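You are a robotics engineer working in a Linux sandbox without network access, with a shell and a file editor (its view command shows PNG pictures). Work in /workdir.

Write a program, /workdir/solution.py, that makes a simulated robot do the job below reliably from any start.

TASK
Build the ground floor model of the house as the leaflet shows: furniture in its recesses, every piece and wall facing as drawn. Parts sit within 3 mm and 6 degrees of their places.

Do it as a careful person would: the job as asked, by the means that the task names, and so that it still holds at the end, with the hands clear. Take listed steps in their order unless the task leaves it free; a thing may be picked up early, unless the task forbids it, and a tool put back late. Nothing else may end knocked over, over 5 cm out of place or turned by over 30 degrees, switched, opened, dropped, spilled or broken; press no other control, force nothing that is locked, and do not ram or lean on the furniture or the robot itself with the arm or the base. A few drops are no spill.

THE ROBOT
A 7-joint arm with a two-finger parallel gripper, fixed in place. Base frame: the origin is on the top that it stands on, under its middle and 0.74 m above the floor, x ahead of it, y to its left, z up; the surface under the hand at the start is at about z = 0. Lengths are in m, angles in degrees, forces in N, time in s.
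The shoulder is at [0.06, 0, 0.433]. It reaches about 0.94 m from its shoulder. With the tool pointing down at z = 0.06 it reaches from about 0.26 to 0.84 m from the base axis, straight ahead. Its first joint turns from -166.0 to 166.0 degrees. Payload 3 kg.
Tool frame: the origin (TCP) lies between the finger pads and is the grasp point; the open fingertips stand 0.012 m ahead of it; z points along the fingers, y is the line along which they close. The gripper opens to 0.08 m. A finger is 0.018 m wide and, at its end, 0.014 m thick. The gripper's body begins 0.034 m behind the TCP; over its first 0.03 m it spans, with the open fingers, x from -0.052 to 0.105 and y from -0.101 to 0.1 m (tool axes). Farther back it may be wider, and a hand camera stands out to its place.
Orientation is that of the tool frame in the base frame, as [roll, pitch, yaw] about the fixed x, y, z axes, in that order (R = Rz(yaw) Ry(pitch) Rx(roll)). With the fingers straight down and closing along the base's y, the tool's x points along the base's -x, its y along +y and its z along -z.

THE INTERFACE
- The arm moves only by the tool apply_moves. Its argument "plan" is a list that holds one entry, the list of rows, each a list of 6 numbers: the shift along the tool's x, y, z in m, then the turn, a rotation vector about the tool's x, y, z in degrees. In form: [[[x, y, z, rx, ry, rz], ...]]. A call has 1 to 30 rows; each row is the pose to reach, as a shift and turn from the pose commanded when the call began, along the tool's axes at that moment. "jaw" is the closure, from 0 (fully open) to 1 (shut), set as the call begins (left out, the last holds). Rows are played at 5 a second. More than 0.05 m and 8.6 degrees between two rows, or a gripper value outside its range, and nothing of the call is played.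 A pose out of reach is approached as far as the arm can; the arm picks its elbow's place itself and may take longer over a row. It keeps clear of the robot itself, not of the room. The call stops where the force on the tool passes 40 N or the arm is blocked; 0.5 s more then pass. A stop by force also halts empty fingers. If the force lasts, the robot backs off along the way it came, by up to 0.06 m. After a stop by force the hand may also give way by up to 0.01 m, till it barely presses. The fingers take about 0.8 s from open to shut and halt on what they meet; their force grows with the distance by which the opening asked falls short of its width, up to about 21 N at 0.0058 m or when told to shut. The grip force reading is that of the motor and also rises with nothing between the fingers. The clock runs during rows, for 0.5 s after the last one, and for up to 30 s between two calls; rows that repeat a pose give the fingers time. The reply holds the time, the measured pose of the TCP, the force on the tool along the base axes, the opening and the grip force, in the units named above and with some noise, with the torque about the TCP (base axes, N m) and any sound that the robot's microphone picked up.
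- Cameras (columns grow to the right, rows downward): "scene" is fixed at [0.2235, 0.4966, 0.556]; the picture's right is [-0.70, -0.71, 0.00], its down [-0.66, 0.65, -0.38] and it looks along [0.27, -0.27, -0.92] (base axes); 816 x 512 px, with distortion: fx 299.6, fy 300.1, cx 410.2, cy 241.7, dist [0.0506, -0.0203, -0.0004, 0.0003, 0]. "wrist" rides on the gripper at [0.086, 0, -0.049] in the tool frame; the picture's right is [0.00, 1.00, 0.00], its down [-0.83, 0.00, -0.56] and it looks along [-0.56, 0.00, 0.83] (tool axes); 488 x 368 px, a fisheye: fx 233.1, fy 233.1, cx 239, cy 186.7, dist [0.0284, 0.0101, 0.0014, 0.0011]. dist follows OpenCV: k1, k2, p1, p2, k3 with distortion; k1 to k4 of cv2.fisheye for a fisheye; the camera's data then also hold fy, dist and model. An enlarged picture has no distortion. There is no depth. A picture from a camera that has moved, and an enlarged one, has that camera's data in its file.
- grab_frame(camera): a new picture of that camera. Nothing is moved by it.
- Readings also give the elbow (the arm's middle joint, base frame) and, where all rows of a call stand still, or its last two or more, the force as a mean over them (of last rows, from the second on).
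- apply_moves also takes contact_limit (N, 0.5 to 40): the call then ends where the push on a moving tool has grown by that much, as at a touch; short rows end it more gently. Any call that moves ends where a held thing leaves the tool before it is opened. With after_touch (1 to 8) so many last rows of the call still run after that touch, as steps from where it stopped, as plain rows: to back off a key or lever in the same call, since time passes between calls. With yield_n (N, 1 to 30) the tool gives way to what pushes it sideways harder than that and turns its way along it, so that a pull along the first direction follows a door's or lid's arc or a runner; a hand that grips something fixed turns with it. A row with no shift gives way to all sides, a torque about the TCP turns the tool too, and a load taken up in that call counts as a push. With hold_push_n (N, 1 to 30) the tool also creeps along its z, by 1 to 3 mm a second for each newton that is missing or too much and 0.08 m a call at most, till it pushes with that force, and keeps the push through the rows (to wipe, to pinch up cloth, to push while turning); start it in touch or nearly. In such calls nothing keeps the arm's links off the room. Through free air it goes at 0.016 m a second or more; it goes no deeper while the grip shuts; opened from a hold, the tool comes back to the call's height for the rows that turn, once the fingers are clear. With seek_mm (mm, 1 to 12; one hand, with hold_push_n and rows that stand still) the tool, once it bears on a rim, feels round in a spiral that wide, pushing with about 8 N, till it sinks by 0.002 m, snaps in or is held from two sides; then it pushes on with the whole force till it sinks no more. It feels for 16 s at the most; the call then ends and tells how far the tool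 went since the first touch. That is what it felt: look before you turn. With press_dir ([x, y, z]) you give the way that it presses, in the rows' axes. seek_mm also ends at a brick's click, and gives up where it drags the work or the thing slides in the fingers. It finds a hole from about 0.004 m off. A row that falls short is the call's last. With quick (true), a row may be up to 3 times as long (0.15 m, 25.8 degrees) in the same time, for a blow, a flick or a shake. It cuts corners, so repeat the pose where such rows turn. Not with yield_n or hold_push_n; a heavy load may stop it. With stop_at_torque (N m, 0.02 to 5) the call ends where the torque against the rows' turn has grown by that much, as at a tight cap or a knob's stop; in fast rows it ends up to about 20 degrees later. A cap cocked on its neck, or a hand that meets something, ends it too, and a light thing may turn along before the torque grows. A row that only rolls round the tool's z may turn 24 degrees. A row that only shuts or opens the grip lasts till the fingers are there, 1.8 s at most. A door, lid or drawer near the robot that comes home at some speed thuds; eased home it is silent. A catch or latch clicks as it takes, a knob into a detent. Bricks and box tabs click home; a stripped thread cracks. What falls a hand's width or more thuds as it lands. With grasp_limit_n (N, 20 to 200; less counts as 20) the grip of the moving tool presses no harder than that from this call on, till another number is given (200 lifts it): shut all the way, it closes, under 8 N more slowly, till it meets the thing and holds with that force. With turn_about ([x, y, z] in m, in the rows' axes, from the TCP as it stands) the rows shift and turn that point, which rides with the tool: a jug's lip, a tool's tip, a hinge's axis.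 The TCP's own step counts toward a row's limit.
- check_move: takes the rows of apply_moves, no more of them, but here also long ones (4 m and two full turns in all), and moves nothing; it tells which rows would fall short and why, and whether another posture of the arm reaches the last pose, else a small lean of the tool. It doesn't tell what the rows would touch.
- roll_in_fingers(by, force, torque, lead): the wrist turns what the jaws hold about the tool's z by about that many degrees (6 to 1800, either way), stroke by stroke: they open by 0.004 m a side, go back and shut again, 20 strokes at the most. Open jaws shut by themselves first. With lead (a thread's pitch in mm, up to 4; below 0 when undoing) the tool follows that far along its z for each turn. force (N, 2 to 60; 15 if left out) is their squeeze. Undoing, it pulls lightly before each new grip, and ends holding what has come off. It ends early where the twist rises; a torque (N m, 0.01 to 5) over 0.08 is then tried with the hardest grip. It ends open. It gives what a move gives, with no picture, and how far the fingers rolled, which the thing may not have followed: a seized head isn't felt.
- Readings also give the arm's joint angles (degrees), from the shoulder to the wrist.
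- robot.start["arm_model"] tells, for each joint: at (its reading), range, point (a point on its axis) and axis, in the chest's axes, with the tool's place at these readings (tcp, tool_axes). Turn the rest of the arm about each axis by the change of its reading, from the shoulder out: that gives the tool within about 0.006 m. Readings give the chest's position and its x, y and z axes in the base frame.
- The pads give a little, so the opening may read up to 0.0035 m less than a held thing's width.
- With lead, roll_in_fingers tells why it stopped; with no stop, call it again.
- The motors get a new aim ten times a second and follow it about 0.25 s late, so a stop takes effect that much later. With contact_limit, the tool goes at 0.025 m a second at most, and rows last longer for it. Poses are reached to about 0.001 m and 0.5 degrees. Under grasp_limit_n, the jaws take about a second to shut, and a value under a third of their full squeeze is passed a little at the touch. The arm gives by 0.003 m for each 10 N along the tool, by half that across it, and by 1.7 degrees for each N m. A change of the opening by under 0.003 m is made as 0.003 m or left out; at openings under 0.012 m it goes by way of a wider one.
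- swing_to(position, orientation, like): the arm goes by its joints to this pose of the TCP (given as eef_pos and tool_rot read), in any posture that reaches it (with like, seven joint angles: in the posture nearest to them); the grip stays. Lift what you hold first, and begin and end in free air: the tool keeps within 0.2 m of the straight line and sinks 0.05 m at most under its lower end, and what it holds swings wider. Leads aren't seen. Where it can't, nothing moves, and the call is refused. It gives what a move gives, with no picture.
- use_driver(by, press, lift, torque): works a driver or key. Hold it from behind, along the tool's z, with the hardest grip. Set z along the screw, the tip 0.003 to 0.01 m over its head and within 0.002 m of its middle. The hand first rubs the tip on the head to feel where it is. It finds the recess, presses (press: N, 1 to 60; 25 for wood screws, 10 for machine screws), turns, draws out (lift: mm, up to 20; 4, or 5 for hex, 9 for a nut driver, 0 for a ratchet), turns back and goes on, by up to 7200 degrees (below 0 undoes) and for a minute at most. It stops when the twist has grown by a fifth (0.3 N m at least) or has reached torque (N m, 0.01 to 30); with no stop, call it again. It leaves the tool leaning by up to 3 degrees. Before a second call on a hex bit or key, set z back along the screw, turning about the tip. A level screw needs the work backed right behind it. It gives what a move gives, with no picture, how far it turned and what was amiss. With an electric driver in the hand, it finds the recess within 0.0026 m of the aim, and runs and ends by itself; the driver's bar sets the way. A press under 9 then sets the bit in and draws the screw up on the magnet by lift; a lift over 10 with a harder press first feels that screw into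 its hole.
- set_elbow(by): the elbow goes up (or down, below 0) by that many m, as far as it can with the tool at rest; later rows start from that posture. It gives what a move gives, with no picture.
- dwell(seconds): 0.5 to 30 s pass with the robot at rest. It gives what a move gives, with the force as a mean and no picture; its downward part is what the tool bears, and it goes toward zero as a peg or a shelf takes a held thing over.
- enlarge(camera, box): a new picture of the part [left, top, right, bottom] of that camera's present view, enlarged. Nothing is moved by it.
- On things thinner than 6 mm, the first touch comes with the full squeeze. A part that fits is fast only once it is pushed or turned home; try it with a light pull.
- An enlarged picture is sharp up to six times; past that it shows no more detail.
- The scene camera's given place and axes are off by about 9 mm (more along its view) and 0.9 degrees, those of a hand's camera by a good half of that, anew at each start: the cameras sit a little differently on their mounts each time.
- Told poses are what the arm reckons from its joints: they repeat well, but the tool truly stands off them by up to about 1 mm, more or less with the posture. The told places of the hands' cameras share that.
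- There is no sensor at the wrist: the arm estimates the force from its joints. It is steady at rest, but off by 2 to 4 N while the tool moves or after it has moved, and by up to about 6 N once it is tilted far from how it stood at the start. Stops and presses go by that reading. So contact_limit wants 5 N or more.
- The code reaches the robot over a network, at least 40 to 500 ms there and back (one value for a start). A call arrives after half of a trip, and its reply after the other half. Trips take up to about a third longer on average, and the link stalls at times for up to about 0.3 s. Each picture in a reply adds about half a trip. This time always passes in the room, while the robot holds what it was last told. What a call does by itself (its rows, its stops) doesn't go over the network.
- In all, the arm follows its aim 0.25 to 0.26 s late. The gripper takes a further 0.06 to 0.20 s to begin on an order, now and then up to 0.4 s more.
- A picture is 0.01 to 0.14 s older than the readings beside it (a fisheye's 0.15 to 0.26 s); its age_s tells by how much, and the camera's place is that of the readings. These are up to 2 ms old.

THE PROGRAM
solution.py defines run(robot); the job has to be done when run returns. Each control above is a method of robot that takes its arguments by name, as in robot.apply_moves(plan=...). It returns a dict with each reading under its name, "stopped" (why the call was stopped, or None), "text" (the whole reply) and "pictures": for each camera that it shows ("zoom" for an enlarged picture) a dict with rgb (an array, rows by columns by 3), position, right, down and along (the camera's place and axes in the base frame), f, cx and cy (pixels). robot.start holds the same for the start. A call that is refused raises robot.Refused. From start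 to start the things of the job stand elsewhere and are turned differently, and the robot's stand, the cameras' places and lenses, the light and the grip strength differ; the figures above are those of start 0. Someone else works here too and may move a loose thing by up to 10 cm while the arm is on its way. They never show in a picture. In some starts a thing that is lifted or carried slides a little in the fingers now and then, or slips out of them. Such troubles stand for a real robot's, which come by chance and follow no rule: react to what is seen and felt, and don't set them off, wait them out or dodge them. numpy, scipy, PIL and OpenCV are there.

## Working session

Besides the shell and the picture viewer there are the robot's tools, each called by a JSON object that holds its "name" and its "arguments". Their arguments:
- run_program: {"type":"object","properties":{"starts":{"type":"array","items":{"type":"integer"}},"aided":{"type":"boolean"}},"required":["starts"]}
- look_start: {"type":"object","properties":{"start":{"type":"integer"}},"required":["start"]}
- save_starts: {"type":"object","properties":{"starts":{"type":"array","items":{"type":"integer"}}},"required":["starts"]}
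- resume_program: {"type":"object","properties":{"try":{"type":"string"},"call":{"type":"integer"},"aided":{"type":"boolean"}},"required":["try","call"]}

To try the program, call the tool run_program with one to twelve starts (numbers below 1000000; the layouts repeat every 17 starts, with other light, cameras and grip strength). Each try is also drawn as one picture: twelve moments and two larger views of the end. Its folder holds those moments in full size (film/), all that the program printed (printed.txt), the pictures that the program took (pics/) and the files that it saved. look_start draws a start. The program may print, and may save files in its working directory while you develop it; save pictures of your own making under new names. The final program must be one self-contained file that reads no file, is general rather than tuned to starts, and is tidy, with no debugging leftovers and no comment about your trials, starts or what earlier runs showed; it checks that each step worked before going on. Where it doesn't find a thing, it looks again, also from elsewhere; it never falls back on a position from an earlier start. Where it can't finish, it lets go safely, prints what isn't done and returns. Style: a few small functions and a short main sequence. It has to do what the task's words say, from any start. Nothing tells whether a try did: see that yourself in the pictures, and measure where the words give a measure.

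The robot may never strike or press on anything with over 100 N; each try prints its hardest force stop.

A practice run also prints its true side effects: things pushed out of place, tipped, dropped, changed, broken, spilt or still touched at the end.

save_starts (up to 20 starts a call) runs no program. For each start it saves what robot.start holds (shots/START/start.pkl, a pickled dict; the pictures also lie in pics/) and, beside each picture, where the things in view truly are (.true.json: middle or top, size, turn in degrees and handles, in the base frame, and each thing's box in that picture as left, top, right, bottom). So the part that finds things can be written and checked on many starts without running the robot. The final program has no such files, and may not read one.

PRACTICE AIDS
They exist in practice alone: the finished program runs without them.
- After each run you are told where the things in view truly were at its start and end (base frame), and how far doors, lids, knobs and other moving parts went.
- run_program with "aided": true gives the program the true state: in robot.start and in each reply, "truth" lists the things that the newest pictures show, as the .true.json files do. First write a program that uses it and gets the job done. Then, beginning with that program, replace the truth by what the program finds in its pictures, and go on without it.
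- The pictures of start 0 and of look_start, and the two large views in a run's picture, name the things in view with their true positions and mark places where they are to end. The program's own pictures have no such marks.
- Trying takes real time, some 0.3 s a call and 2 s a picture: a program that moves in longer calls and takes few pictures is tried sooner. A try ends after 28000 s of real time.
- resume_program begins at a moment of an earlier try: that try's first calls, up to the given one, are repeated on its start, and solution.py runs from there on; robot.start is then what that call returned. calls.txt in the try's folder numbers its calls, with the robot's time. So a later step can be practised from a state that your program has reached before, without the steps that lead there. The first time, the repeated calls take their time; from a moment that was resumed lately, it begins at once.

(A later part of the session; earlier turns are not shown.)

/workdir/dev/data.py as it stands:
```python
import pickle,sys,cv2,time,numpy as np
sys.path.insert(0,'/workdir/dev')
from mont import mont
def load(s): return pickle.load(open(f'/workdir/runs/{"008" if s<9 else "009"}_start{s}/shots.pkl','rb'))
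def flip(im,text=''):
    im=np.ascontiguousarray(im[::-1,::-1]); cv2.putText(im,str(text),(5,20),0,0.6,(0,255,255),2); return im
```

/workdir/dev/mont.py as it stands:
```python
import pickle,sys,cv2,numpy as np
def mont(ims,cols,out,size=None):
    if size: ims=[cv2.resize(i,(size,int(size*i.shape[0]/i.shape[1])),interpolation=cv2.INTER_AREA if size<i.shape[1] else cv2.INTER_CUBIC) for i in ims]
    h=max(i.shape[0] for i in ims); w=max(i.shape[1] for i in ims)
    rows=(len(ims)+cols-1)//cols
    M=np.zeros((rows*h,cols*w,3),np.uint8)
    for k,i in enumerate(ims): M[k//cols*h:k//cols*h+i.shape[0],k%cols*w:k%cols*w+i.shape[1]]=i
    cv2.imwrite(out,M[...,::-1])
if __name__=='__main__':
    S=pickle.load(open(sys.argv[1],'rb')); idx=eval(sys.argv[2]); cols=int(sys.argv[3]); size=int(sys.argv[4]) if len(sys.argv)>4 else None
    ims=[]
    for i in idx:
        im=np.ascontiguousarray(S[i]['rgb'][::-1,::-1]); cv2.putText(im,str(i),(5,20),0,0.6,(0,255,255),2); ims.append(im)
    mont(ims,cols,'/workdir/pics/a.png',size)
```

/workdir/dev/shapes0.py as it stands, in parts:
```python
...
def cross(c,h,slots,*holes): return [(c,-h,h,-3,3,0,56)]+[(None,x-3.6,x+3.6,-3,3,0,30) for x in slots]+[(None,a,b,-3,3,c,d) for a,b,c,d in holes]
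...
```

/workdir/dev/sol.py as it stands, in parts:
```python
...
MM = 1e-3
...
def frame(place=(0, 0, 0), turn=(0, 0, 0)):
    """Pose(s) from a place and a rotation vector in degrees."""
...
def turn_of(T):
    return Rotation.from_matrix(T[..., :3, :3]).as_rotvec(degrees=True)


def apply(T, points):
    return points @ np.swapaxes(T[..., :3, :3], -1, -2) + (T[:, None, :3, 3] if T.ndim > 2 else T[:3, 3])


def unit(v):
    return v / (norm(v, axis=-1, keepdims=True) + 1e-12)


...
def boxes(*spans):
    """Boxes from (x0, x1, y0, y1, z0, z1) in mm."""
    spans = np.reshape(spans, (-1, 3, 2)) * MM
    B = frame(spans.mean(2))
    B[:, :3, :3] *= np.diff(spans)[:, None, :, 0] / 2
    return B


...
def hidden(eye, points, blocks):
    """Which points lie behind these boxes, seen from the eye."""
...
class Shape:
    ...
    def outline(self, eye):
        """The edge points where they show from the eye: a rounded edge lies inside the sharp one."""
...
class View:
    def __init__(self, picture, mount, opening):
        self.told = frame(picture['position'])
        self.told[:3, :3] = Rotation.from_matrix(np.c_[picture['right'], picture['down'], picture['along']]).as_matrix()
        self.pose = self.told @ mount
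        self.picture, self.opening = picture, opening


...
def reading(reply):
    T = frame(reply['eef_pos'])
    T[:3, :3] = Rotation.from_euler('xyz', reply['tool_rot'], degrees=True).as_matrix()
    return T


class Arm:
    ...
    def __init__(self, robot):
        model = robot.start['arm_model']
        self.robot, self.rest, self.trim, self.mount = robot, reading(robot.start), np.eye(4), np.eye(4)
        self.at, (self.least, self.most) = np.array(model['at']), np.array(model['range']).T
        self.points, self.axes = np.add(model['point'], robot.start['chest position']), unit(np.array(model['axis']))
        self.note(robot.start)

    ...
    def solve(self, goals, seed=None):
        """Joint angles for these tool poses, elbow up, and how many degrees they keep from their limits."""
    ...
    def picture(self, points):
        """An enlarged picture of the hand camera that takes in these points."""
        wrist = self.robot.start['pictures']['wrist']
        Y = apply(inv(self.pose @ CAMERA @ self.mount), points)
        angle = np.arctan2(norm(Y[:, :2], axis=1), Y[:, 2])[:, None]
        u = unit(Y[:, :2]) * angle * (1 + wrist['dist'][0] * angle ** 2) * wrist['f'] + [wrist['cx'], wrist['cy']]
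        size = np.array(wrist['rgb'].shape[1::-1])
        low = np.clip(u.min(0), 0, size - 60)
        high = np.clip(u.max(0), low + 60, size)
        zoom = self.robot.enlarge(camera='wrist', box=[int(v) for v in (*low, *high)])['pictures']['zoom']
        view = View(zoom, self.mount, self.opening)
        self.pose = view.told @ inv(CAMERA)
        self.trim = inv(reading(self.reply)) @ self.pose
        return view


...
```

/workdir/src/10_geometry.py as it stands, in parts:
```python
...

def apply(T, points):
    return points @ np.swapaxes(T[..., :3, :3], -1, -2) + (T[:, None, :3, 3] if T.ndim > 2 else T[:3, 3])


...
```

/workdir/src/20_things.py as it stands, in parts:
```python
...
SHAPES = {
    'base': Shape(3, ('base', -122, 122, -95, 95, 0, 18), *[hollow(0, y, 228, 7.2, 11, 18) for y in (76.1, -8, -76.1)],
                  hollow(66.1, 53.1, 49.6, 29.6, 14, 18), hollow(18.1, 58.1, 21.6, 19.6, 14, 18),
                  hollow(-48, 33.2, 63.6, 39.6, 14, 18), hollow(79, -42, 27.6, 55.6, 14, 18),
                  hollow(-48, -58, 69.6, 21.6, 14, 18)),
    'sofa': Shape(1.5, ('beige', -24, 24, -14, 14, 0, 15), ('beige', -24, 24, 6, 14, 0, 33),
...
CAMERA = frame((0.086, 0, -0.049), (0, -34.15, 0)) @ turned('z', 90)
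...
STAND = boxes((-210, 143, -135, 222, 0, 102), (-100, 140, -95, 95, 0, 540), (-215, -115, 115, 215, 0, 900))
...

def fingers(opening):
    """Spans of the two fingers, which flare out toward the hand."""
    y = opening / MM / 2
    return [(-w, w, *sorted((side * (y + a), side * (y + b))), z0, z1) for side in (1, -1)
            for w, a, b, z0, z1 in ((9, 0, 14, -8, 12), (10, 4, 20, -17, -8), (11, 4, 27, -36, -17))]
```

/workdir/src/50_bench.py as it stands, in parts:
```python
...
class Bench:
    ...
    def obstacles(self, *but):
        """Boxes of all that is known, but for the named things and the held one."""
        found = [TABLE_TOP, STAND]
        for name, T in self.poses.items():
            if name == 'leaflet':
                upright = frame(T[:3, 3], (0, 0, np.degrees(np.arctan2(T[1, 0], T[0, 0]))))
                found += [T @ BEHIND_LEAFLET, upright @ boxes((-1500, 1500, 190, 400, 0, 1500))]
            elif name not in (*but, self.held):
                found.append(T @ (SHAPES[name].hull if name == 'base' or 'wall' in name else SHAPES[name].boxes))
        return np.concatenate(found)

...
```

View /workdir/pics/a.png

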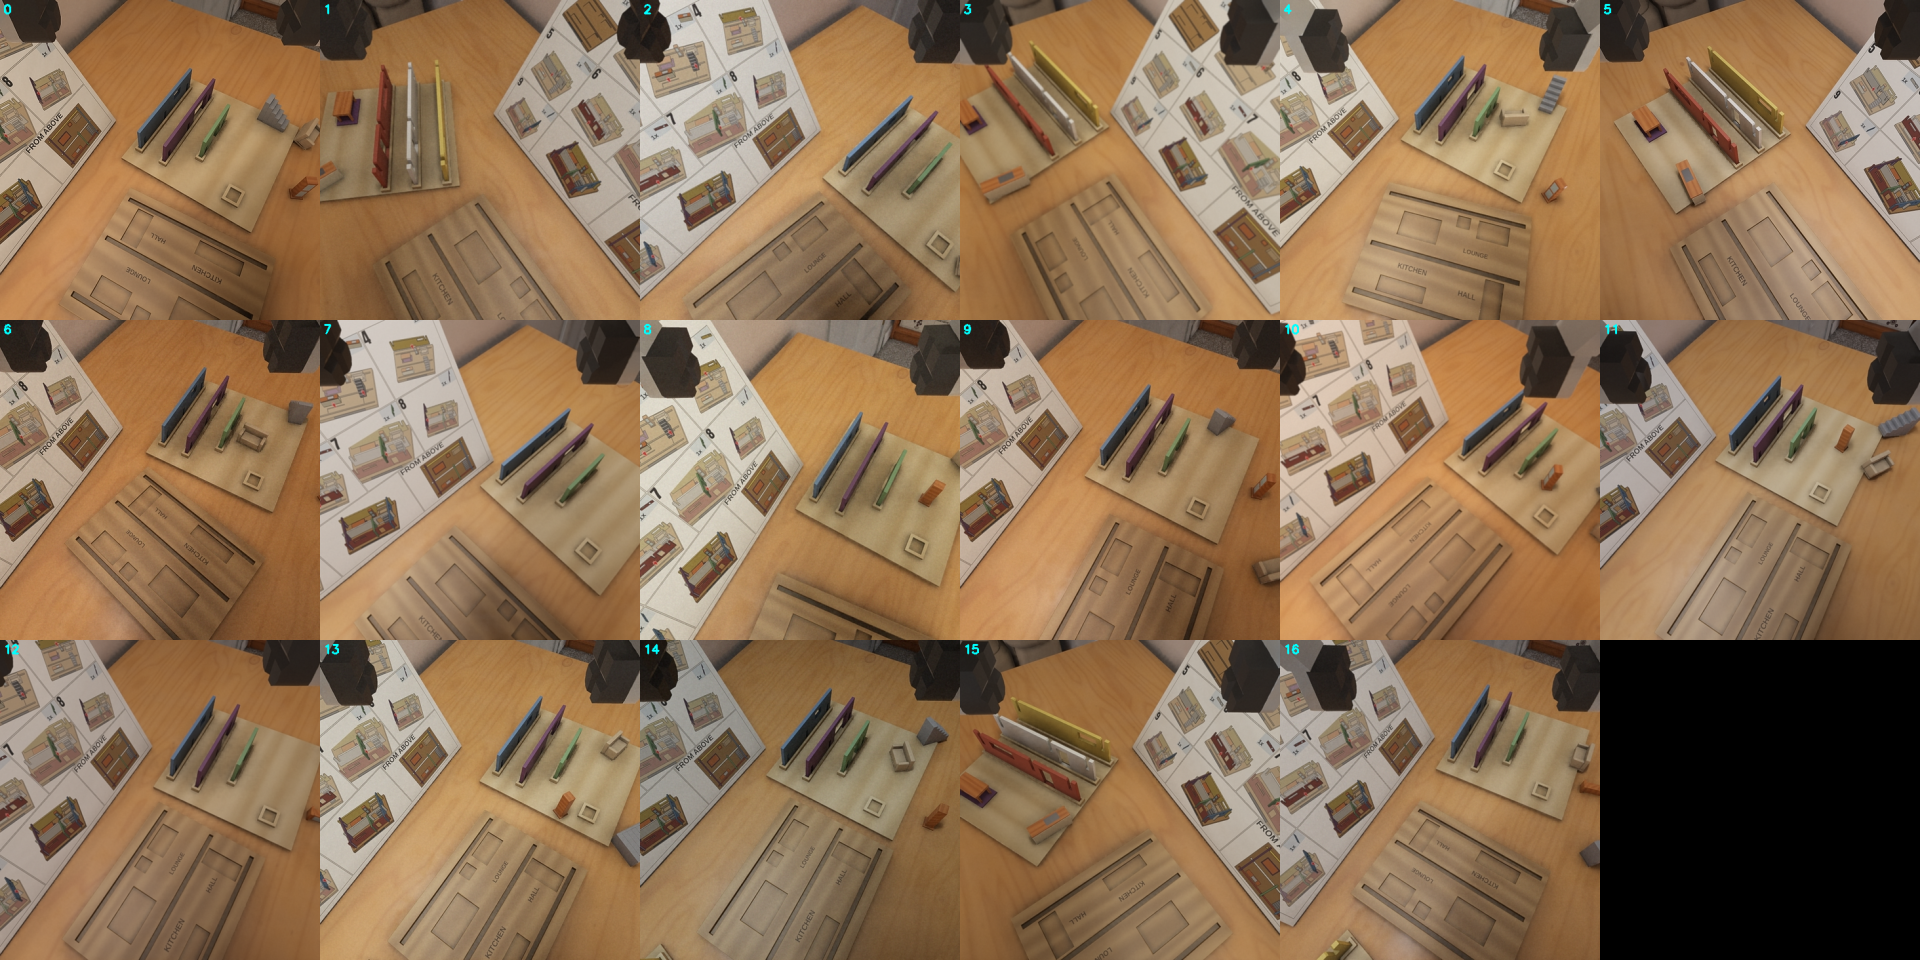

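```bash
cd /workdir; cat > src/30_vision.py <<'E'
# ---------------------------------------------------------------- seeing

class View:
    """A picture as log brightness and two log colour ratios, with the camera's pose and the fingers in it."""

    def __init__(self, picture, lens, opening):
        self.told = frame(picture['position'])
        self.told[:3, :3] = Rotation.from_matrix(np.c_[picture['right'], picture['down'], picture['along']]).as_matrix()
        self.lens, self.f, self.centre = lens, picture['f'], np.array([picture['cx'], picture['cy']]) - 0.4
        self.size = np.array(picture['rgb'].shape[1::-1])
        self.fingers = self.told @ inv(CAMERA) @ boxes(*fingers(opening, 0.6))
        r, g, b = np.log(cv2.GaussianBlur(picture['rgb'].astype('f4'), (0, 0), 0.8) + 12).transpose(2, 0, 1)
        self.tone = np.dstack([(r + g + b) / 3, r - g, g - b])

    @property
    def pose(self):
        return self.told @ self.lens.mount

    @property
    def eye(self):
        return self.pose[:3, 3]

    def pixels(self, points):
        Y = apply(inv(self.pose), points)
        return Y[..., :2] / np.maximum(Y[..., 2:], MM) * self.f + self.centre

    def sees(self, points, blocks=boxes()):
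        u = self.pixels(points)
        seen = ((u > 3) & (u < self.size - 4)).all(1)
        seen[seen] = ~hidden(self.eye, points[seen], np.concatenate([self.fingers, blocks]))
        return seen

    def tones(self, u):
        return cv2.remap(self.tone, u.astype('f4').reshape(len(u), -1, 2), None, cv2.INTER_LINEAR,
                         borderMode=cv2.BORDER_REPLICATE).reshape(*u.shape[:-1], 3)

    def edges(self, shape, T, blocks):
        """The shape's edge points that are in view, and their directions."""
        points = apply(T, shape.outline(apply(inv(T), self.eye)))
        seen = self.sees(apply(T, shape.edges), np.concatenate([T @ shape.boxes, blocks]))
        return points[seen], shape.along[seen] @ T[:3, :3].T

    def offsets(self, points, along, reach):
        """For edge points: the normal in the picture, how many pixels off the nearest edge is, and how clear."""
        u = self.pixels(points)
        tangent = unit(self.pixels(points + along * MM) - u)
        normal, k = tangent[:, ::-1] * [1, -1], np.arange(-int(reach) - 2, int(reach) + 3)
        strip = self.tones(u[:, None, None] + k[:, None, None] * normal[:, None, None]
                           + np.arange(-3, 4, 1.5)[:, None] * tangent[:, None, None]).mean(2)
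        slope = norm(strip[:, 2:] - strip[:, :-2], axis=2)
        left, mid, right = slope[:, :-2], slope[:, 1:-1], slope[:, 2:]
        peak = (mid >= left) & (mid > right)
        best = (peak * mid / (mid + 0.06) * np.exp(-1.5 * (k[2:-2] / reach) ** 2)).argmax(1)
        left, mid, right, peak = (a[np.arange(len(u)), best] for a in (left, mid, right, peak))
        offset = k[2:-2][best] + peak * (left - right) / np.minimum(2 * (left + right) - 4 * mid, -1e-6)
        return normal, offset, peak * mid ** 2 / (mid ** 2 + 0.04 ** 2)


def fit(shape, T, views, blocks=boxes(), reaches=(10, 7, 5, 3, 2, 2), give=(20, 20, 20, 20, 20, 20)):
    """Moves the shape till its edges lie on those of the pictures.

    `give` is how far it is likely to be off, in mm along and in degrees about its own axes.
    Returns the pose and the share of its edges that were found.
    """
    stiffness, total = 1 / (np.multiply(give, [MM] * 3 + [np.radians(1)] * 3)) ** 2, np.zeros(6)
    for reach in reaches:
        rows, centred = [np.zeros((0, 8))], T @ frame(shape.middle)
        for view in views:
            points, along = view.edges(shape, T, blocks)
            if len(points):
                normal, offset, weight = view.offsets(points, along, reach)
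                Y = apply(inv(view.pose), points)
                pull = np.c_[normal, -(normal * Y[:, :2]).sum(1) / Y[:, 2]] * view.f / Y[:, 2:] @ view.pose[:3, :3].T @ T[:3, :3]
                rows.append(np.c_[pull, np.cross(apply(inv(centred), points), pull), offset, weight])
        rows = np.vstack(rows)
        J, offset, weight, step = rows[:, :6], rows[:, 6], rows[:, 7], np.zeros(6)
        for _ in range(4):
            W = 0.2 * weight / (1 + ((offset - J @ step) / (0.3 * reach)) ** 2)
            step = np.linalg.solve(J.T * W @ J + np.diag(stiffness), J.T * W @ offset - stiffness * total)
        total += step
        T = centred @ frame(step[:3], np.degrees(step[3:])) @ frame(-shape.middle)
    return T, (weight * np.exp(-(offset - J @ step) ** 2 / 2)).sum() / (len(rows) + 10)


class Lens:
    """How the hand camera differs from what is told: its seat on the mount, and its colour cast."""

    def __init__(self):
        self.mount, self.cast = np.eye(4), np.zeros(2)

    def calibrate(self, views, poses):
        """Finds the mount that makes these sightings of the base agree; returns the base's pose and the misfit."""
        points = SHAPES['base'].corners
        seen = [view.pixels(apply(T, points)) for view, T in zip(views, poses)]
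        inside = [view.sees(apply(T, points)) for view, T in zip(views, poses)]

        def misfit(x):
            self.mount, base = frame(x[:3] * MM, x[3:6]), poses[0] @ frame(x[6:9] * MM, x[9:])
            return np.concatenate([(view.pixels(apply(base, points)) - u)[keep].ravel()
                                   for view, u, keep in zip(views, seen, inside)] + [x[:6] * [0.1, 0.1, 0.1, 1, 1, 1]])
        x = least_squares(misfit, np.zeros(12), loss='soft_l1').x
        return poses[0] @ frame(x[6:9] * MM, x[9:]), np.sqrt(np.mean(misfit(x) ** 2))


E
python3 - <<'E'
p='/workdir/src/20_things.py'; s=open(p).read()
s=s.replace('''def fingers(opening):
    """Spans of the two fingers, which flare out toward the hand."""
    y = opening / MM / 2
    return [(-w, w, *sorted((side * (y + a), side * (y + b))), z0, z1) for side in (1, -1)''','''def fingers(opening, margin=0):
    """Spans of the two fingers, which flare out toward the hand."""
    y = opening / MM / 2
    return [(-w - margin, w + margin, *sorted((side * (y + a - margin), side * (y + b))), z0, z1 + margin) for side in (1, -1)''')
open(p,'w').write(s)
p='/workdir/src/40_arm.py'; s=open(p).read()
s=s.replace("self.trim, self.mount = robot, reading(robot.start), np.eye(4), np.eye(4)","self.trim, self.lens = robot, reading(robot.start), np.eye(4), Lens()").replace("CAMERA @ self.mount","CAMERA @ self.lens.mount").replace("View(zoom, self.mount,","View(zoom, self.lens,")
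open(p,'w').write(s)
E
./build; cat >> dev/data.py <<'E'
from sol import *
def views_of(D,lens):
    V=[]
    for p in D['shots']:
        v=View(p,lens,p['opening']); v.rgb=p['rgb']; v.tag=p['tag']; V.append(v)
    return V
def overlay(v,bodies,scale=1.5,blocks=boxes(),text=''):
    im=cv2.resize(v.rgb,None,fx=scale,fy=scale,interpolation=cv2.INTER_CUBIC)
    al=np.concatenate([blocks]+[T@s.boxes for s,T in bodies])
    for shape,T in bodies:
        for u in v.pixels(v.edges(shape,T,al)[0]):
            cv2.circle(im,tuple(((u+.5)*scale*16-8).astype(int)),12,(0,255,255),-1,cv2.LINE_AA,4)
    return flip(im,text)
def diff(A,B,mid=(0,0,0)):
    d=inv(A@frame(mid))@B@frame(mid); return np.r_[d[:3,3]*1000,turn_of(d)].round(2)
np.set_printoptions(suppress=True,linewidth=200,precision=3)
E
cat > /tmp/t.py <<'E'
import sys; sys.path.insert(0,'/workdir/dev')
from data import *
G={}
for s in range(17):
    D=load(s); L=Lens(); V=views_of(D,L); P=D['P']; B=[v for v in V if v.tag=='base']; t=time.time()
    poses=[]; sc=[]
    for v in B:
        r=[fit(SHAPES['base'],P['base']@frame((x,y,0)),[v],reaches=(10,7,5,4,3,2,2)) for x in (-.007,0,.007) for y in (-.007,0,.007)]
        T,q=max(r,key=lambda a:a[1]); poses.append(T); sc.append(q)
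    T,e=L.calibrate(B,poses)
    T2,q=fit(SHAPES['base'],T,B,reaches=(3,2,2))
    print(s,np.round(sc,2),'err %.2f q %.2f'%(e,q),'mount',diff(np.eye(4),L.mount),'base',diff(P['base'],T2))
    G[s]=dict(mount=L.mount,base=T2)
pickle.dump(G,open('/workdir/dev/G.pkl','wb'))
E
python3 /tmp/t.py
```

```text
0 [0.86 0.86 0.82 0.85] err 0.11 q 0.85 mount [ 3.79 -5.53 -1.05  0.47 -0.75 -0.28] base [-0.12  0.18  1.77  0.07 -0.01 -0.57]
1 [0.53 0.76 0.83 0.62] err 2.26 q 0.66 mount [38.55  7.67  5.66 -0.89 -7.24 14.45] base [ -0.84  -0.58  10.71   0.42   1.57 -15.6 ]
2 [0.8  0.82 0.75 0.81] err 0.30 q 0.77 mount [-1.57  2.98  9.6   0.08 -0.53  0.98] base [-0.    0.1  -0.54  0.04  0.06 -0.99]
3 [0.75 0.7  0.78 0.76] err 0.16 q 0.75 mount [-3.64 -1.65 -1.2   0.53  0.23 -0.96] base [ 0.51  0.71 -2.94  0.    0.01  0.71]
4 [0.72 0.84 0.79 0.81] err 0.23 q 0.80 mount [  5.24  -0.56 -13.92   0.37  -0.44   1.76] base [ 0.05  0.28  1.77  0.03  0.11 -1.64]
5 [0.84 0.77 0.86 0.83] err 0.17 q 0.83 mount [ 3.47  0.95  4.62  0.01 -0.28  1.06] base [ 0.07 -0.13  0.7   0.09  0.02 -0.65]
6 [0.87 0.84 0.78 0.86] err 0.22 q 0.83 mount [ 0.55 -3.92 -1.98  0.57 -0.37  0.23] base [-0.22  0.41 -0.57  0.05  0.04 -0.36]
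7 [0.81 0.76 0.77 0.8 ] err 0.23 q 0.78 mount [-4.78  1.5   4.04  0.16 -0.2   0.42] base [-0.14  0.04 -0.08 -0.14 -0.08  0.07]
8 [0.81 0.83 0.83 0.82] err 0.07 q 0.83 mount [ 1.6   1.36 -1.81 -0.3   0.18  0.54] base [ 0.06  0.15 -0.27 -0.05  0.04  0.28]
9 [0.85 0.83 0.86 0.85] err 0.10 q 0.85 mount [ 1.24 -4.3   4.07  0.25 -0.16  0.1 ] base [ 0.24  0.01 -0.76  0.01 -0.04 -0.25]
10 [0.78 0.63 0.81 0.77] err 0.92 q 0.74 mount [-5.02  2.41 -1.17 -0.12 -1.65  2.32] base [ 1.17 -1.51  1.27 -0.38  0.09 -2.62]
11 [0.84 0.8  0.86 0.84] err 0.27 q 0.82 mount [ 2.77  5.4   1.04 -0.16 -0.58  1.46] base [ 0.25 -1.18  0.13 -0.   -0.16 -1.36]
12 [0.84 0.8  0.84 0.84] err 0.21 q 0.82 mount [-6.08 -2.69 16.29 -0.45 -0.09  1.08] base [ 0.03 -0.2  -1.92  0.05 -0.09 -0.71]
13 [0.84 0.83 0.88 0.86] err 0.75 q 0.74 mount [10.38 -2.75 -0.71 -0.03 -1.86  4.12] base [ 0.56 -0.23 -2.66  0.69 -0.25 -4.2 ]
14 [0.83 0.81 0.83 0.85] err 0.18 q 0.83 mount [-2.37  1.05  8.75  0.72  0.4   0.44] base [-0.18 -0.33 -1.19 -0.02  0.03 -0.66]
15 [0.84 0.86 0.78 0.83] err 0.19 q 0.82 mount [-2.25  1.44  1.73 -0.21 -0.06  0.57] base [-0.25  0.67 -0.94  0.07 -0.   -0.06]
16 [0.84 0.84 0.8  0.82] err 0.24 q 0.82 mount [  8.47  -1.07 -10.28   0.11  -0.46   0.98] base [-0.3   0.05  0.3  -0.   -0.09 -1.75]
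```

```bash
cd /workdir; python3 - <<'E'
p='/workdir/src/30_vision.py'; s=open(p).read()
a=s.index("        def misfit(x):")
s=s[:a]+'''        level = frame((*poses[0][:2, 3], 0), (0, 0, heading_of(poses[0])))
        likely = np.array([4, 4, 4, 0.5, 0.5, 0.5, 50, 50, 1, 0.2, 0.2, 10])

        def misfit(x):
            self.mount, base = frame(x[:3] * MM, x[3:6]), level @ frame(x[6:9] * MM, x[9:])
            return np.concatenate([(view.pixels(apply(base, points)) - u)[keep].ravel() / 4
                                   for view, u, keep in zip(views, seen, inside)] + [x / likely / 2])
        x = least_squares(misfit, np.zeros(12), loss='cauchy', f_scale=0.5).x
        return level @ frame(x[6:9] * MM, x[9:]), 4 * np.sqrt(np.mean(misfit(x)[:-12] ** 2))


'''
open(p,'w').write(s)
p='/workdir/src/10_geometry.py'; s=open(p).read()
s=s.replace('''def apply(T, points):''','''def heading_of(T):
    return np.degrees(np.arctan2(T[1, 0], T[0, 0]))


def apply(T, points):''')
open(p,'w').write(s)
p='/workdir/src/50_bench.py'; s=open(p).read()
s=s.replace("np.degrees(np.arctan2(T[1, 0], T[0, 0]))","heading_of(T)")
open(p,'w').write(s)
E
./build; cat > /tmp/t.py <<'E'
import sys; sys.path.insert(0,'/workdir/dev')
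from data import *
G={}; col={}
for s in range(17):
    D=load(s); L=Lens(); V=views_of(D,L); P=D['P']; S=SHAPES['base']; T=P['base']
    B=[v for v in V if v.tag in('base','survey') and v.sees(apply(T,S.corners)).mean()>0.7]
    for rnd in range(3):
        poses=[]; sc=[]
        for v in B:
            o=(-.007,0,.007) if rnd==0 else (0,)
            r=[fit(S,T@frame((x,y,0)),[v],reaches=(10,7,5,4,3,2,2) if rnd<2 else (3,2,2),give=(20,20,5,1,1,3)) for x in o for y in o]
            t,q=max(r,key=lambda a:a[1]); poses.append(t); sc.append(q)
        T,e=L.calibrate(B,poses)
    T2,q=fit(S,T,B,reaches=(3,2,2))
    print(s,np.round(sc,2),'err %.2f q %.2f'%(e,q),'mount',diff(np.eye(4),L.mount),'base',diff(P['base'],T2))
    G[s]=dict(mount=L.mount,base=T2)
pickle.dump(G,open('/workdir/dev/G.pkl','wb'))
E
python3 /tmp/t.py
```

```text
0 [0.79 0.78 0.86 0.86 0.82 0.84] err 0.13 q 0.83 mount [ 3.66 -6.16 -0.98  0.35 -0.72 -0.44] base [-0.11  0.2   1.75  0.07  0.02 -0.41]
1 [0.77 0.72 0.82 0.76 0.83 0.8 ] err 0.21 q 0.78 mount [ 4.46  1.91 12.94  0.12  0.15  0.13] base [-0.53 -0.09 -0.53  0.04  0.02  0.31]
2 [0.77 0.73 0.8  0.82 0.75 0.81] err 0.27 q 0.76 mount [-3.65  2.98  9.64  0.07 -0.07 -0.08] base [ 0.    0.06 -0.6  -0.07  0.07  0.16]
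3 [0.63 0.7  0.75 0.7  0.78 0.76] err 0.22 q 0.72 mount [-1.04 -2.36 -1.5   0.37 -0.28  0.1 ] base [ 0.55  0.74 -2.54  0.04 -0.09 -0.48]
4 [0.76 0.8  0.8  0.82 0.84 0.79 0.81] err 0.20 q 0.79 mount [  2.    -1.81 -12.94   0.27   0.19   0.38] base [ 0.11  0.37  0.47 -0.01 -0.   -0.13]
5 [0.79 0.72 0.84 0.77 0.86 0.83] err 0.22 q 0.80 mount [ 1.57  0.33  4.96 -0.07  0.12  0.22] base [ 0.06 -0.1   0.36  0.09 -0.05  0.28]
6 [0.77 0.82 0.87 0.84 0.79 0.86] err 0.22 q 0.81 mount [-1.   -4.66 -1.38  0.47 -0.07 -0.18] base [-0.25  0.37 -1.13  0.08  0.08  0.12]
7 [0.71 0.7  0.81 0.76 0.78 0.8 ] err 0.24 q 0.75 mount [-4.56  1.26  4.02  0.1  -0.25  0.32] base [-0.14  0.02 -0.02 -0.18 -0.09  0.18]
8 [0.81 0.81 0.81 0.83 0.84 0.82] err 0.13 q 0.82 mount [ 1.82  1.47 -1.71 -0.27  0.13  0.48] base [ 0.08  0.1  -0.42 -0.04  0.05  0.32]
9 [0.8  0.77 0.85 0.83 0.86 0.85] err 0.15 q 0.83 mount [ 1.13 -4.78  3.96  0.14 -0.15 -0.  ] base [ 0.21  0.06 -0.44  0.02 -0.05 -0.13]
10 [0.73 0.77 0.78 0.76 0.81 0.77] err 0.25 q 0.76 mount [-7.92  2.94  0.19  0.03 -1.03 -0.23] base [ 1.16 -1.38 -0.26 -0.03  0.04  0.02]
11 [0.82 0.82 0.8  0.86 0.84] err 0.24 q 0.82 mount [-0.93  5.48  1.12 -0.13  0.21 -0.06] base [ 0.3  -1.21  0.05 -0.1  -0.1   0.34]
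12 [0.81 0.8  0.78 0.84 0.8  0.84 0.84] err 0.30 q 0.80 mount [-7.78 -3.11 17.34 -0.47  0.28  0.05] base [ 0.19 -0.26 -2.94 -0.07 -0.08  0.39]
13 [0.84 0.79 0.84 0.83 0.88 0.85] err 0.83 q 0.73 mount [ 2.96 -5.6  -0.22 -0.52 -0.36  1.27] base [ 0.94 -0.14 -2.54  0.32 -0.13 -1.01]
14 [0.83 0.77 0.83 0.81 0.83 0.85] err 0.18 q 0.82 mount [-3.73  0.84  8.43  0.63  0.69 -0.32] base [-0.22 -0.34 -0.79 -0.12  0.04  0.18]
15 [0.76 0.79 0.85 0.86 0.78 0.83] err 0.19 q 0.80 mount [-2.2   1.71  1.17 -0.2  -0.07  0.59] base [-0.21  0.68 -0.38  0.07 -0.   -0.08]
16 [0.75 0.8  0.75 0.84 0.84 0.8  0.82] err 0.27 q 0.78 mount [ 5.44 -2.15 -9.71 -0.02  0.13 -0.09] base [-0.29 -0.02 -0.21  0.04  0.01 -0.53]
```

```bash
cd /workdir; sed -i 's/likely = np.array(\[4, 4, 4,/likely = np.array([4, 4, 9,/' src/30_vision.py; ./build; cat > /tmp/t2.py <<'E'
import sys; sys.path.insert(0,'/workdir/dev')
from data import *
for s in (13,):
    D=load(s); L=Lens(); V=views_of(D,L); P=D['P']; S=SHAPES['base']; T=P['base']
    B=[v for v in V if v.tag in('base','survey') and v.sees(apply(T,S.corners)).mean()>0.7]
    for v in B:
        o=(-.007,0,.007)
        t,q=max([fit(S,T@frame((x,y,0)),[v],reaches=(10,7,5,4,3,2,2),give=(20,20,10,1,1,3)) for x in o for y in o],key=lambda a:a[1])
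        i=V.index(v); p=D['shots'][i]
        print(i,q.round(2),diff(T,t),diff(p['eef'],v.told@inv(CAMERA)),p['q'],p.get('age_s'))
E
python3 /tmp/t2.py; sed -n 1,40p runs/009_start13/calls.txt | cut -c1-140
```

```text
0 0.84 [ 2.75  2.97 -2.89 -0.36  0.03  0.33] [ 0.7  -0.27 -0.46 -0.09  0.03  0.03] [ 44.6 -24.5   0.9 146.1   0.6  72.4  -0.1] 0.197
5 0.79 [-1.19  2.81 -1.78 -0.31 -0.16  0.31] [-0.42  0.48 -0.57 -0.03 -0.16  0.05] [  35.9  -31.6   -1.6  158.5   -3.2   38.8 -173.2] 0.202
7 0.84 [-1.56 -0.46 -1.51  0.71 -0.26  0.29] [-0.39  0.65 -0.66  0.01 -0.19 -0.03] [  32.7   13.5    1.3  145.5   -9.8    6.6 -166.5] 0.185
8 0.83 [ 1.35 -3.69 -2.01  0.33  0.18  0.18] [-0.67 -0.53 -0.28  0.07 -0.02  0.05] [ 42.3  14.   -0.1 140.1   8.7  25.2  94.7] 0.178
9 0.88 [ 3.87 -0.05 -1.87 -0.03 -0.26  0.21] [ 0.28 -0.13 -0.18 -0.02  0.01  0.01] [ 27.7   7.2   8.2 149.3  -1.   27.3   6.7] 0.185
10 0.86 [-1.13  3.51 -2.66  0.41 -0.27  0.41] [ 0.57  0.19 -0.42 -0.11 -0.12  0.01] [ 23.8  12.7  10.5 139.3 -31.2  33.1 -58.9] 0.202
1 4.4 s apply_moves
2 5.8 s swing_to
3 6.0 s enlarge
4 9.9 s apply_moves
5 11.4 s swing_to
6 11.6 s enlarge
7 15.9 s apply_moves
8 16.1 s enlarge
9 19.6 s apply_moves
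10 20.9 s swing_to
11 21.1 s enlarge
12 28.0 s apply_moves
13 34.7 s apply_moves
14 35.8 s apply_moves
15 36.0 s enlarge
16 41.0 s apply_moves
17 42.3 s swing_to
18 42.5 s enlarge
19 47.4 s apply_moves
20 48.9 s swing_to
21 49.1 s enlarge
22 49.3 s grab_frame
23 54.7 s apply_moves
24 56.0 s swing_to
25 56.2 s enlarge
26 63.3 s apply_moves
27 70.0 s apply_moves
28 74.5 s apply_moves
29 76.8 s swing_to
30 76.9 s enlarge
31 83.8 s apply_moves
32 83.9 s enlarge
33 90.5 s apply_moves
34 90.6 s enlarge
35 96.3 s apply_moves
36 96.5 s enlarge
37 99.5 s apply_moves
38 99.6 s enlarge
39 106.7 s apply_moves
40 113.4 s apply_moves
```

```bash
cd /workdir; cat > /tmp/t2.py <<'E'
import sys; sys.path.insert(0,'/workdir/dev')
from data import *
for s in (13,12,2):
    D=load(s); L=Lens(); V=views_of(D,L); P=D['P']; S=SHAPES['base']; T=P['base']
    B=[v for v in V if v.tag in('base','survey') and v.sees(apply(T,S.corners)).mean()>0.7]
    o=(-.007,0,.007)
    ps=[max([fit(S,T@frame((x,y,0)),[v],reaches=(10,7,5,4,3,2,2),give=(20,20,10,1,1,3)) for x in o for y in o],key=lambda a:a[1])[0] for v in B]
    T,e=L.calibrate(B,ps); print(s,e,diff(np.eye(4),L.mount),diff(P['base'],T))
    for v in B:
        t,q=fit(S,T,[v],reaches=(5,4,3,2,2),give=(20,20,10,1,1,3)); print(V.index(v),q.round(2),diff(T,t))
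E
python3 /tmp/t2.py
```

```text
13 0.8825526324007936 [ 3.01 -5.59 -0.16 -0.52 -0.37  1.23] [ 0.83 -0.2  -2.64  0.31 -0.14 -0.98]
0 0.84 [ 0.59  0.33 -0.31 -0.25 -0.09  0.03]
5 0.79 [ 1.3   0.76 -1.06 -0.62  0.11  0.01]
7 0.84 [ 0.52  0.35  0.3   0.08  0.27 -0.01]
8 0.83 [ 0.13 -0.67 -0.72 -0.23 -0.2  -0.09]
9 0.88 [ 0.14 -0.28 -0.63  0.19 -0.37 -0.06]
10 0.86 [-1.33  0.73 -0.86  0.46  0.21  0.1 ]
12 0.31265315411049627 [-7.78 -3.09 17.34 -0.47  0.28  0.05] [ 0.21 -0.29 -3.01 -0.09 -0.06  0.38]
0 0.81 [ 0.21  0.14 -0.02 -0.22 -0.08 -0.03]
2 0.8 [ 0.26 -0.33 -0.09 -0.35 -0.08  0.  ]
5 0.78 [ 0.73 -0.28 -0.6  -0.53  0.22 -0.04]
7 0.84 [-0.01 -0.05 -0.08 -0.01  0.1  -0.03]
8 0.8 [-0.3  -0.08 -0.24  0.03 -0.04  0.05]
9 0.84 [ 0.1   0.25 -0.    0.12 -0.15 -0.02]
10 0.84 [-0.17  0.06 -0.24  0.16 -0.06  0.01]
2 0.27266315718000383 [-3.73  3.01  9.5   0.06 -0.05 -0.11] [ 0.02  0.05 -0.44 -0.08  0.07  0.2 ]
0 0.77 [ 0.3   0.35 -1.22 -0.05 -0.12 -0.09]
5 0.73 [-0.02 -0.15 -0.07 -0.52  0.22 -0.07]
7 0.8 [ 0.04  0.06  0.62  0.03 -0.2   0.03]
8 0.82 [-0.18  0.11 -0.4   0.05 -0.05  0.1 ]
9 0.75 [ 0.27  0.13  0.07  0.17 -0.07  0.01]
10 0.81 [-0.07 -0.1  -0.11  0.01  0.05  0.03]
```

```bash
cd /workdir; python3 - <<'E'
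p='/workdir/src/30_vision.py'; s=open(p).read()
a=s.index("        points = SHAPES['base'].corners")
s=s[:a]+'''        told = np.array([view.told for view in views])
        seen = inv(told @ self.mount) @ poses
        level = frame((*poses[0][:2, 3], 0), (0, 0, heading_of(poses[0])))

        def misfit(x):
            off = inv(level @ frame(x[6:9] * MM, x[9:])) @ told @ frame(x[:3] * MM, x[3:6]) @ seen
            return np.r_[(np.c_[off[:, :3, 3] / MM, turn_of(off)] / [0.5, 0.5, 0.7, 0.25, 0.25, 0.1]).ravel(),
                         x / [4, 4, 9, 0.5, 0.5, 0.5, 50, 50, 0.7, 0.1, 0.1, 10]]
        x = least_squares(misfit, np.zeros(12), loss='soft_l1', f_scale=2).x
        self.mount = frame(x[:3] * MM, x[3:6])
        return level @ frame(x[6:9] * MM, x[9:]), np.sqrt(np.mean(misfit(x) ** 2))


'''
open(p,'w').write(s)
E
./build; python3 /tmp/t.py | cut -d']' -f2-; python3 /tmp/t2.py | head -7
```

```text
 err 0.63 q 0.83 mount [ 3.81 -7.22  0.51  0.27 -0.76 -0.37] base [-0.12  0.12  0.2   0.06  0.01 -0.47]
 err 0.64 q 0.78 mount [ 4.79  1.83 12.44  0.08  0.11  0.12] base [-0.53 -0.14 -0.14  0.07  0.03  0.31]
 err 0.59 q 0.75 mount [-3.29  3.53  9.    0.13 -0.12 -0.11] base [-0.02  0.07  0.01 -0.09  0.06  0.18]
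 err 0.75 q 0.71 mount [-1.31 -0.95 -3.82  0.44 -0.23  0.08] base [ 0.54  0.88 -0.17  0.04 -0.08 -0.43]
 err 0.52 q 0.79 mount [  1.65  -2.09 -12.53   0.25   0.25   0.34] base [ 0.12  0.4   0.06 -0.02  0.01 -0.08]
 err 1.07 q 0.80 mount [ 1.94 -0.18  5.42 -0.12  0.07  0.2 ] base [ 0.04 -0.07 -0.24  0.12 -0.06  0.27]
 err 0.39 q 0.81 mount [-0.64 -4.67 -2.2   0.41 -0.12 -0.15] base [-0.22  0.39 -0.22  0.08  0.07  0.08]
 err 0.79 q 0.75 mount [-4.18  0.49  4.25 -0.03 -0.33  0.3 ] base [-0.15  0.03 -0.2  -0.09 -0.08  0.19]
 err 0.41 q 0.81 mount [ 1.67  1.41 -2.15 -0.3   0.15  0.39] base [ 0.02  0.15  0.03 -0.08  0.04  0.42]
 err 0.58 q 0.82 mount [ 0.69 -4.91  3.6   0.09 -0.08 -0.02] base [ 0.19  0.09 -0.06  0.02 -0.05 -0.09]
 err 0.64 q 0.76 mount [-8.37  2.65 -0.19 -0.04 -0.96 -0.16] base [ 1.22 -1.4   0.05 -0.06  0.07 -0.02]
 err 0.42 q 0.82 mount [-0.86  5.56  1.03 -0.11  0.21 -0.13] base [ 0.31 -1.21  0.04 -0.12 -0.11  0.41]
 err 0.69 q 0.79 mount [-7.88 -1.31 14.59 -0.37  0.29  0.04] base [-0.02 -0.25  0.06 -0.07 -0.09  0.41]
 err 1.00 q 0.70 mount [ 2.15 -2.96 -3.19 -0.28 -0.2   0.92] base [ 0.7  -0.02  0.82  0.39 -0.06 -0.66]
 err 0.54 q 0.81 mount [-3.95  1.07  7.65  0.61  0.73 -0.21] base [-0.28 -0.31  0.06 -0.11  0.03  0.08]
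 err 0.50 q 0.80 mount [-2.5   2.24  0.64 -0.14 -0.    0.5 ] base [-0.17  0.68  0.08  0.09  0.01  0.02]
 err 0.50 q 0.78 mount [ 5.36 -2.1  -9.86 -0.02  0.14 -0.09] base [-0.29 -0.01 -0.09  0.04  0.01 -0.53]
13 1.070024257946851 [ 2.19 -2.98 -3.09 -0.28 -0.21  0.89] [ 0.87  0.22  0.01  0.09 -0.06 -0.61]
0 0.84 [-0.    0.43 -0.24 -0.2  -0.    0.03]
5 0.79 [ 1.28  1.   -0.06 -0.45 -0.04  0.01]
7 0.84 [ 0.27 -0.26  0.87  0.4  -0.04 -0.  ]
8 0.83 [-0.09 -0.85 -0.15  0.17 -0.13 -0.09]
9 0.88 [-0.12 -0.9  -0.04  0.25 -0.28 -0.05]
10 0.86 [-1.52  0.53 -0.29  0.47  0.02  0.11]
```

```bash
cd /workdir; cat > /tmp/t3.py <<'E'
import sys; sys.path.insert(0,'/workdir/dev')
from data import *
G=pickle.load(open('dev/G.pkl','rb')); col={}
for s in range(17):
    D=load(s); L=Lens(); L.mount=G[s]['mount']; V=views_of(D,L); P=D['P']
    info={t['name'].replace('model ',''):t for t in D['things']}
    P['base']=G[s]['base']
    al=np.concatenate([STAND]+[T@SHAPES[n].boxes for n,T in P.items()])
    c={}
    for n,T in P.items():
        if n in info and info[n].get('tilt',0)>2 and n!='leaflet': continue
        if n=='leaflet' and n not in info: continue
        S=SHAPES[n]; X=apply(T,S.faces[::3]); N=S.normals[::3]@T[:3,:3].T
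        for v in V:
            if v.tag not in ('survey',n): continue
            ok=(N*unit(v.eye-X)).sum(1)>0.3
            ok[ok]=v.sees(X[ok],al)
            if not ok.any(): continue
            t=v.tones(v.pixels(X[ok])[:,None])[:,0]
            for k in set(S.tints[::3][ok]):
                m=S.tints[::3][ok]==k
                if m.sum()>5: c.setdefault(S.colours[k],[]).append(np.median(t[m],0))
    c['bench']=[np.median(v.tone.reshape(-1,3),0) for v in V if v.tag=='cabinet']
    ref=np.median(c['base'],0)
    print(s,ref.round(2),end='; ')
    for k in c: col.setdefault(k,[]).extend(np.array(c[k])-ref)
print()
for k,a in col.items():
    a=np.array(a); print('%-7s'%k,len(a),np.median(a,0).round(2),np.percentile(a,7,0).round(2),np.percentile(a,93,0).round(2))
E
python3 /tmp/t3.py
```

```text
0 [4.88 0.26 0.36]; 1 [4.82 0.21 0.32]; 2 [4.89 0.19 0.29]; 3 [4.89 0.22 0.35]; 4 [4.89 0.2  0.32]; 5 [4.93 0.19 0.27]; 6 [4.67 0.29 0.39]; 7 [4.87 0.19 0.28]; 8 [4.82 0.22 0.36]; 9 [4.76 0.27 0.35]; 10 [4.88 0.27 0.37]; 11 [4.88 0.18 0.25]; 12 [4.75 0.24 0.3 ]; 13 [4.91 0.19 0.29]; 14 [4.84 0.16 0.26]; 15 [4.78 0.23 0.35]; 16 [4.75 0.21 0.29]; 
base    183 [0. 0. 0.] [-0.46 -0.04 -0.07] [0.22 0.11 0.1 ]
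red     52 [-0.4   0.37 -0.05] [-0.83  0.28 -0.12] [-0.11  0.47  0.01]
white   51 [ 0.16 -0.1  -0.19] [-0.42 -0.18 -0.26] [ 0.44 -0.01 -0.06]
yellow  58 [-0.19 -0.03  0.27] [-0.57 -0.1   0.16] [0.32 0.05 0.39]
green   41 [-0.33 -0.3   0.04] [-0.67 -0.35 -0.01] [ 0.02 -0.23  0.13]
purple  45 [-0.55  0.13 -0.41] [-0.86  0.1  -0.49] [-0.18  0.19 -0.32]
blue    39 [-0.59 -0.24 -0.33] [-0.88 -0.32 -0.43] [ 0.07 -0.19 -0.25]
rug     84 [-0.67  0.13 -0.43] [-1.19  0.05 -0.51] [-0.34  0.19 -0.33]
teak    233 [-0.27  0.23  0.16] [-0.75  0.15  0.05] [0.03 0.33 0.26]
cream   76 [-0.13 -0.03 -0.05] [-0.37 -0.07 -0.1 ] [0.09 0.03 0.01]
steel   80 [-0.12 -0.11 -0.24] [-0.45 -0.18 -0.29] [ 0.31 -0.05 -0.18]
pane    20 [-0.17 -0.09 -0.16] [-0.42 -0.18 -0.21] [-0.03 -0.03 -0.09]
grey    51 [-0.38 -0.12 -0.24] [-0.65 -0.17 -0.29] [-0.06 -0.03 -0.13]
paper   55 [ 0.3  -0.15 -0.23] [ 0.17 -0.16 -0.26] [ 0.4  -0.12 -0.21]
board   139 [ 0.12 -0.07 -0.05] [-0.15 -0.08 -0.08] [ 0.26 -0.05 -0.03]
bench   34 [-0.09  0.03  0.03] [-0.41 -0.06 -0.04] [0.19 0.13 0.17]
beige   57 [-0.19 -0.03 -0.06] [-0.45 -0.07 -0.1 ] [0.05 0.04 0.01]
```

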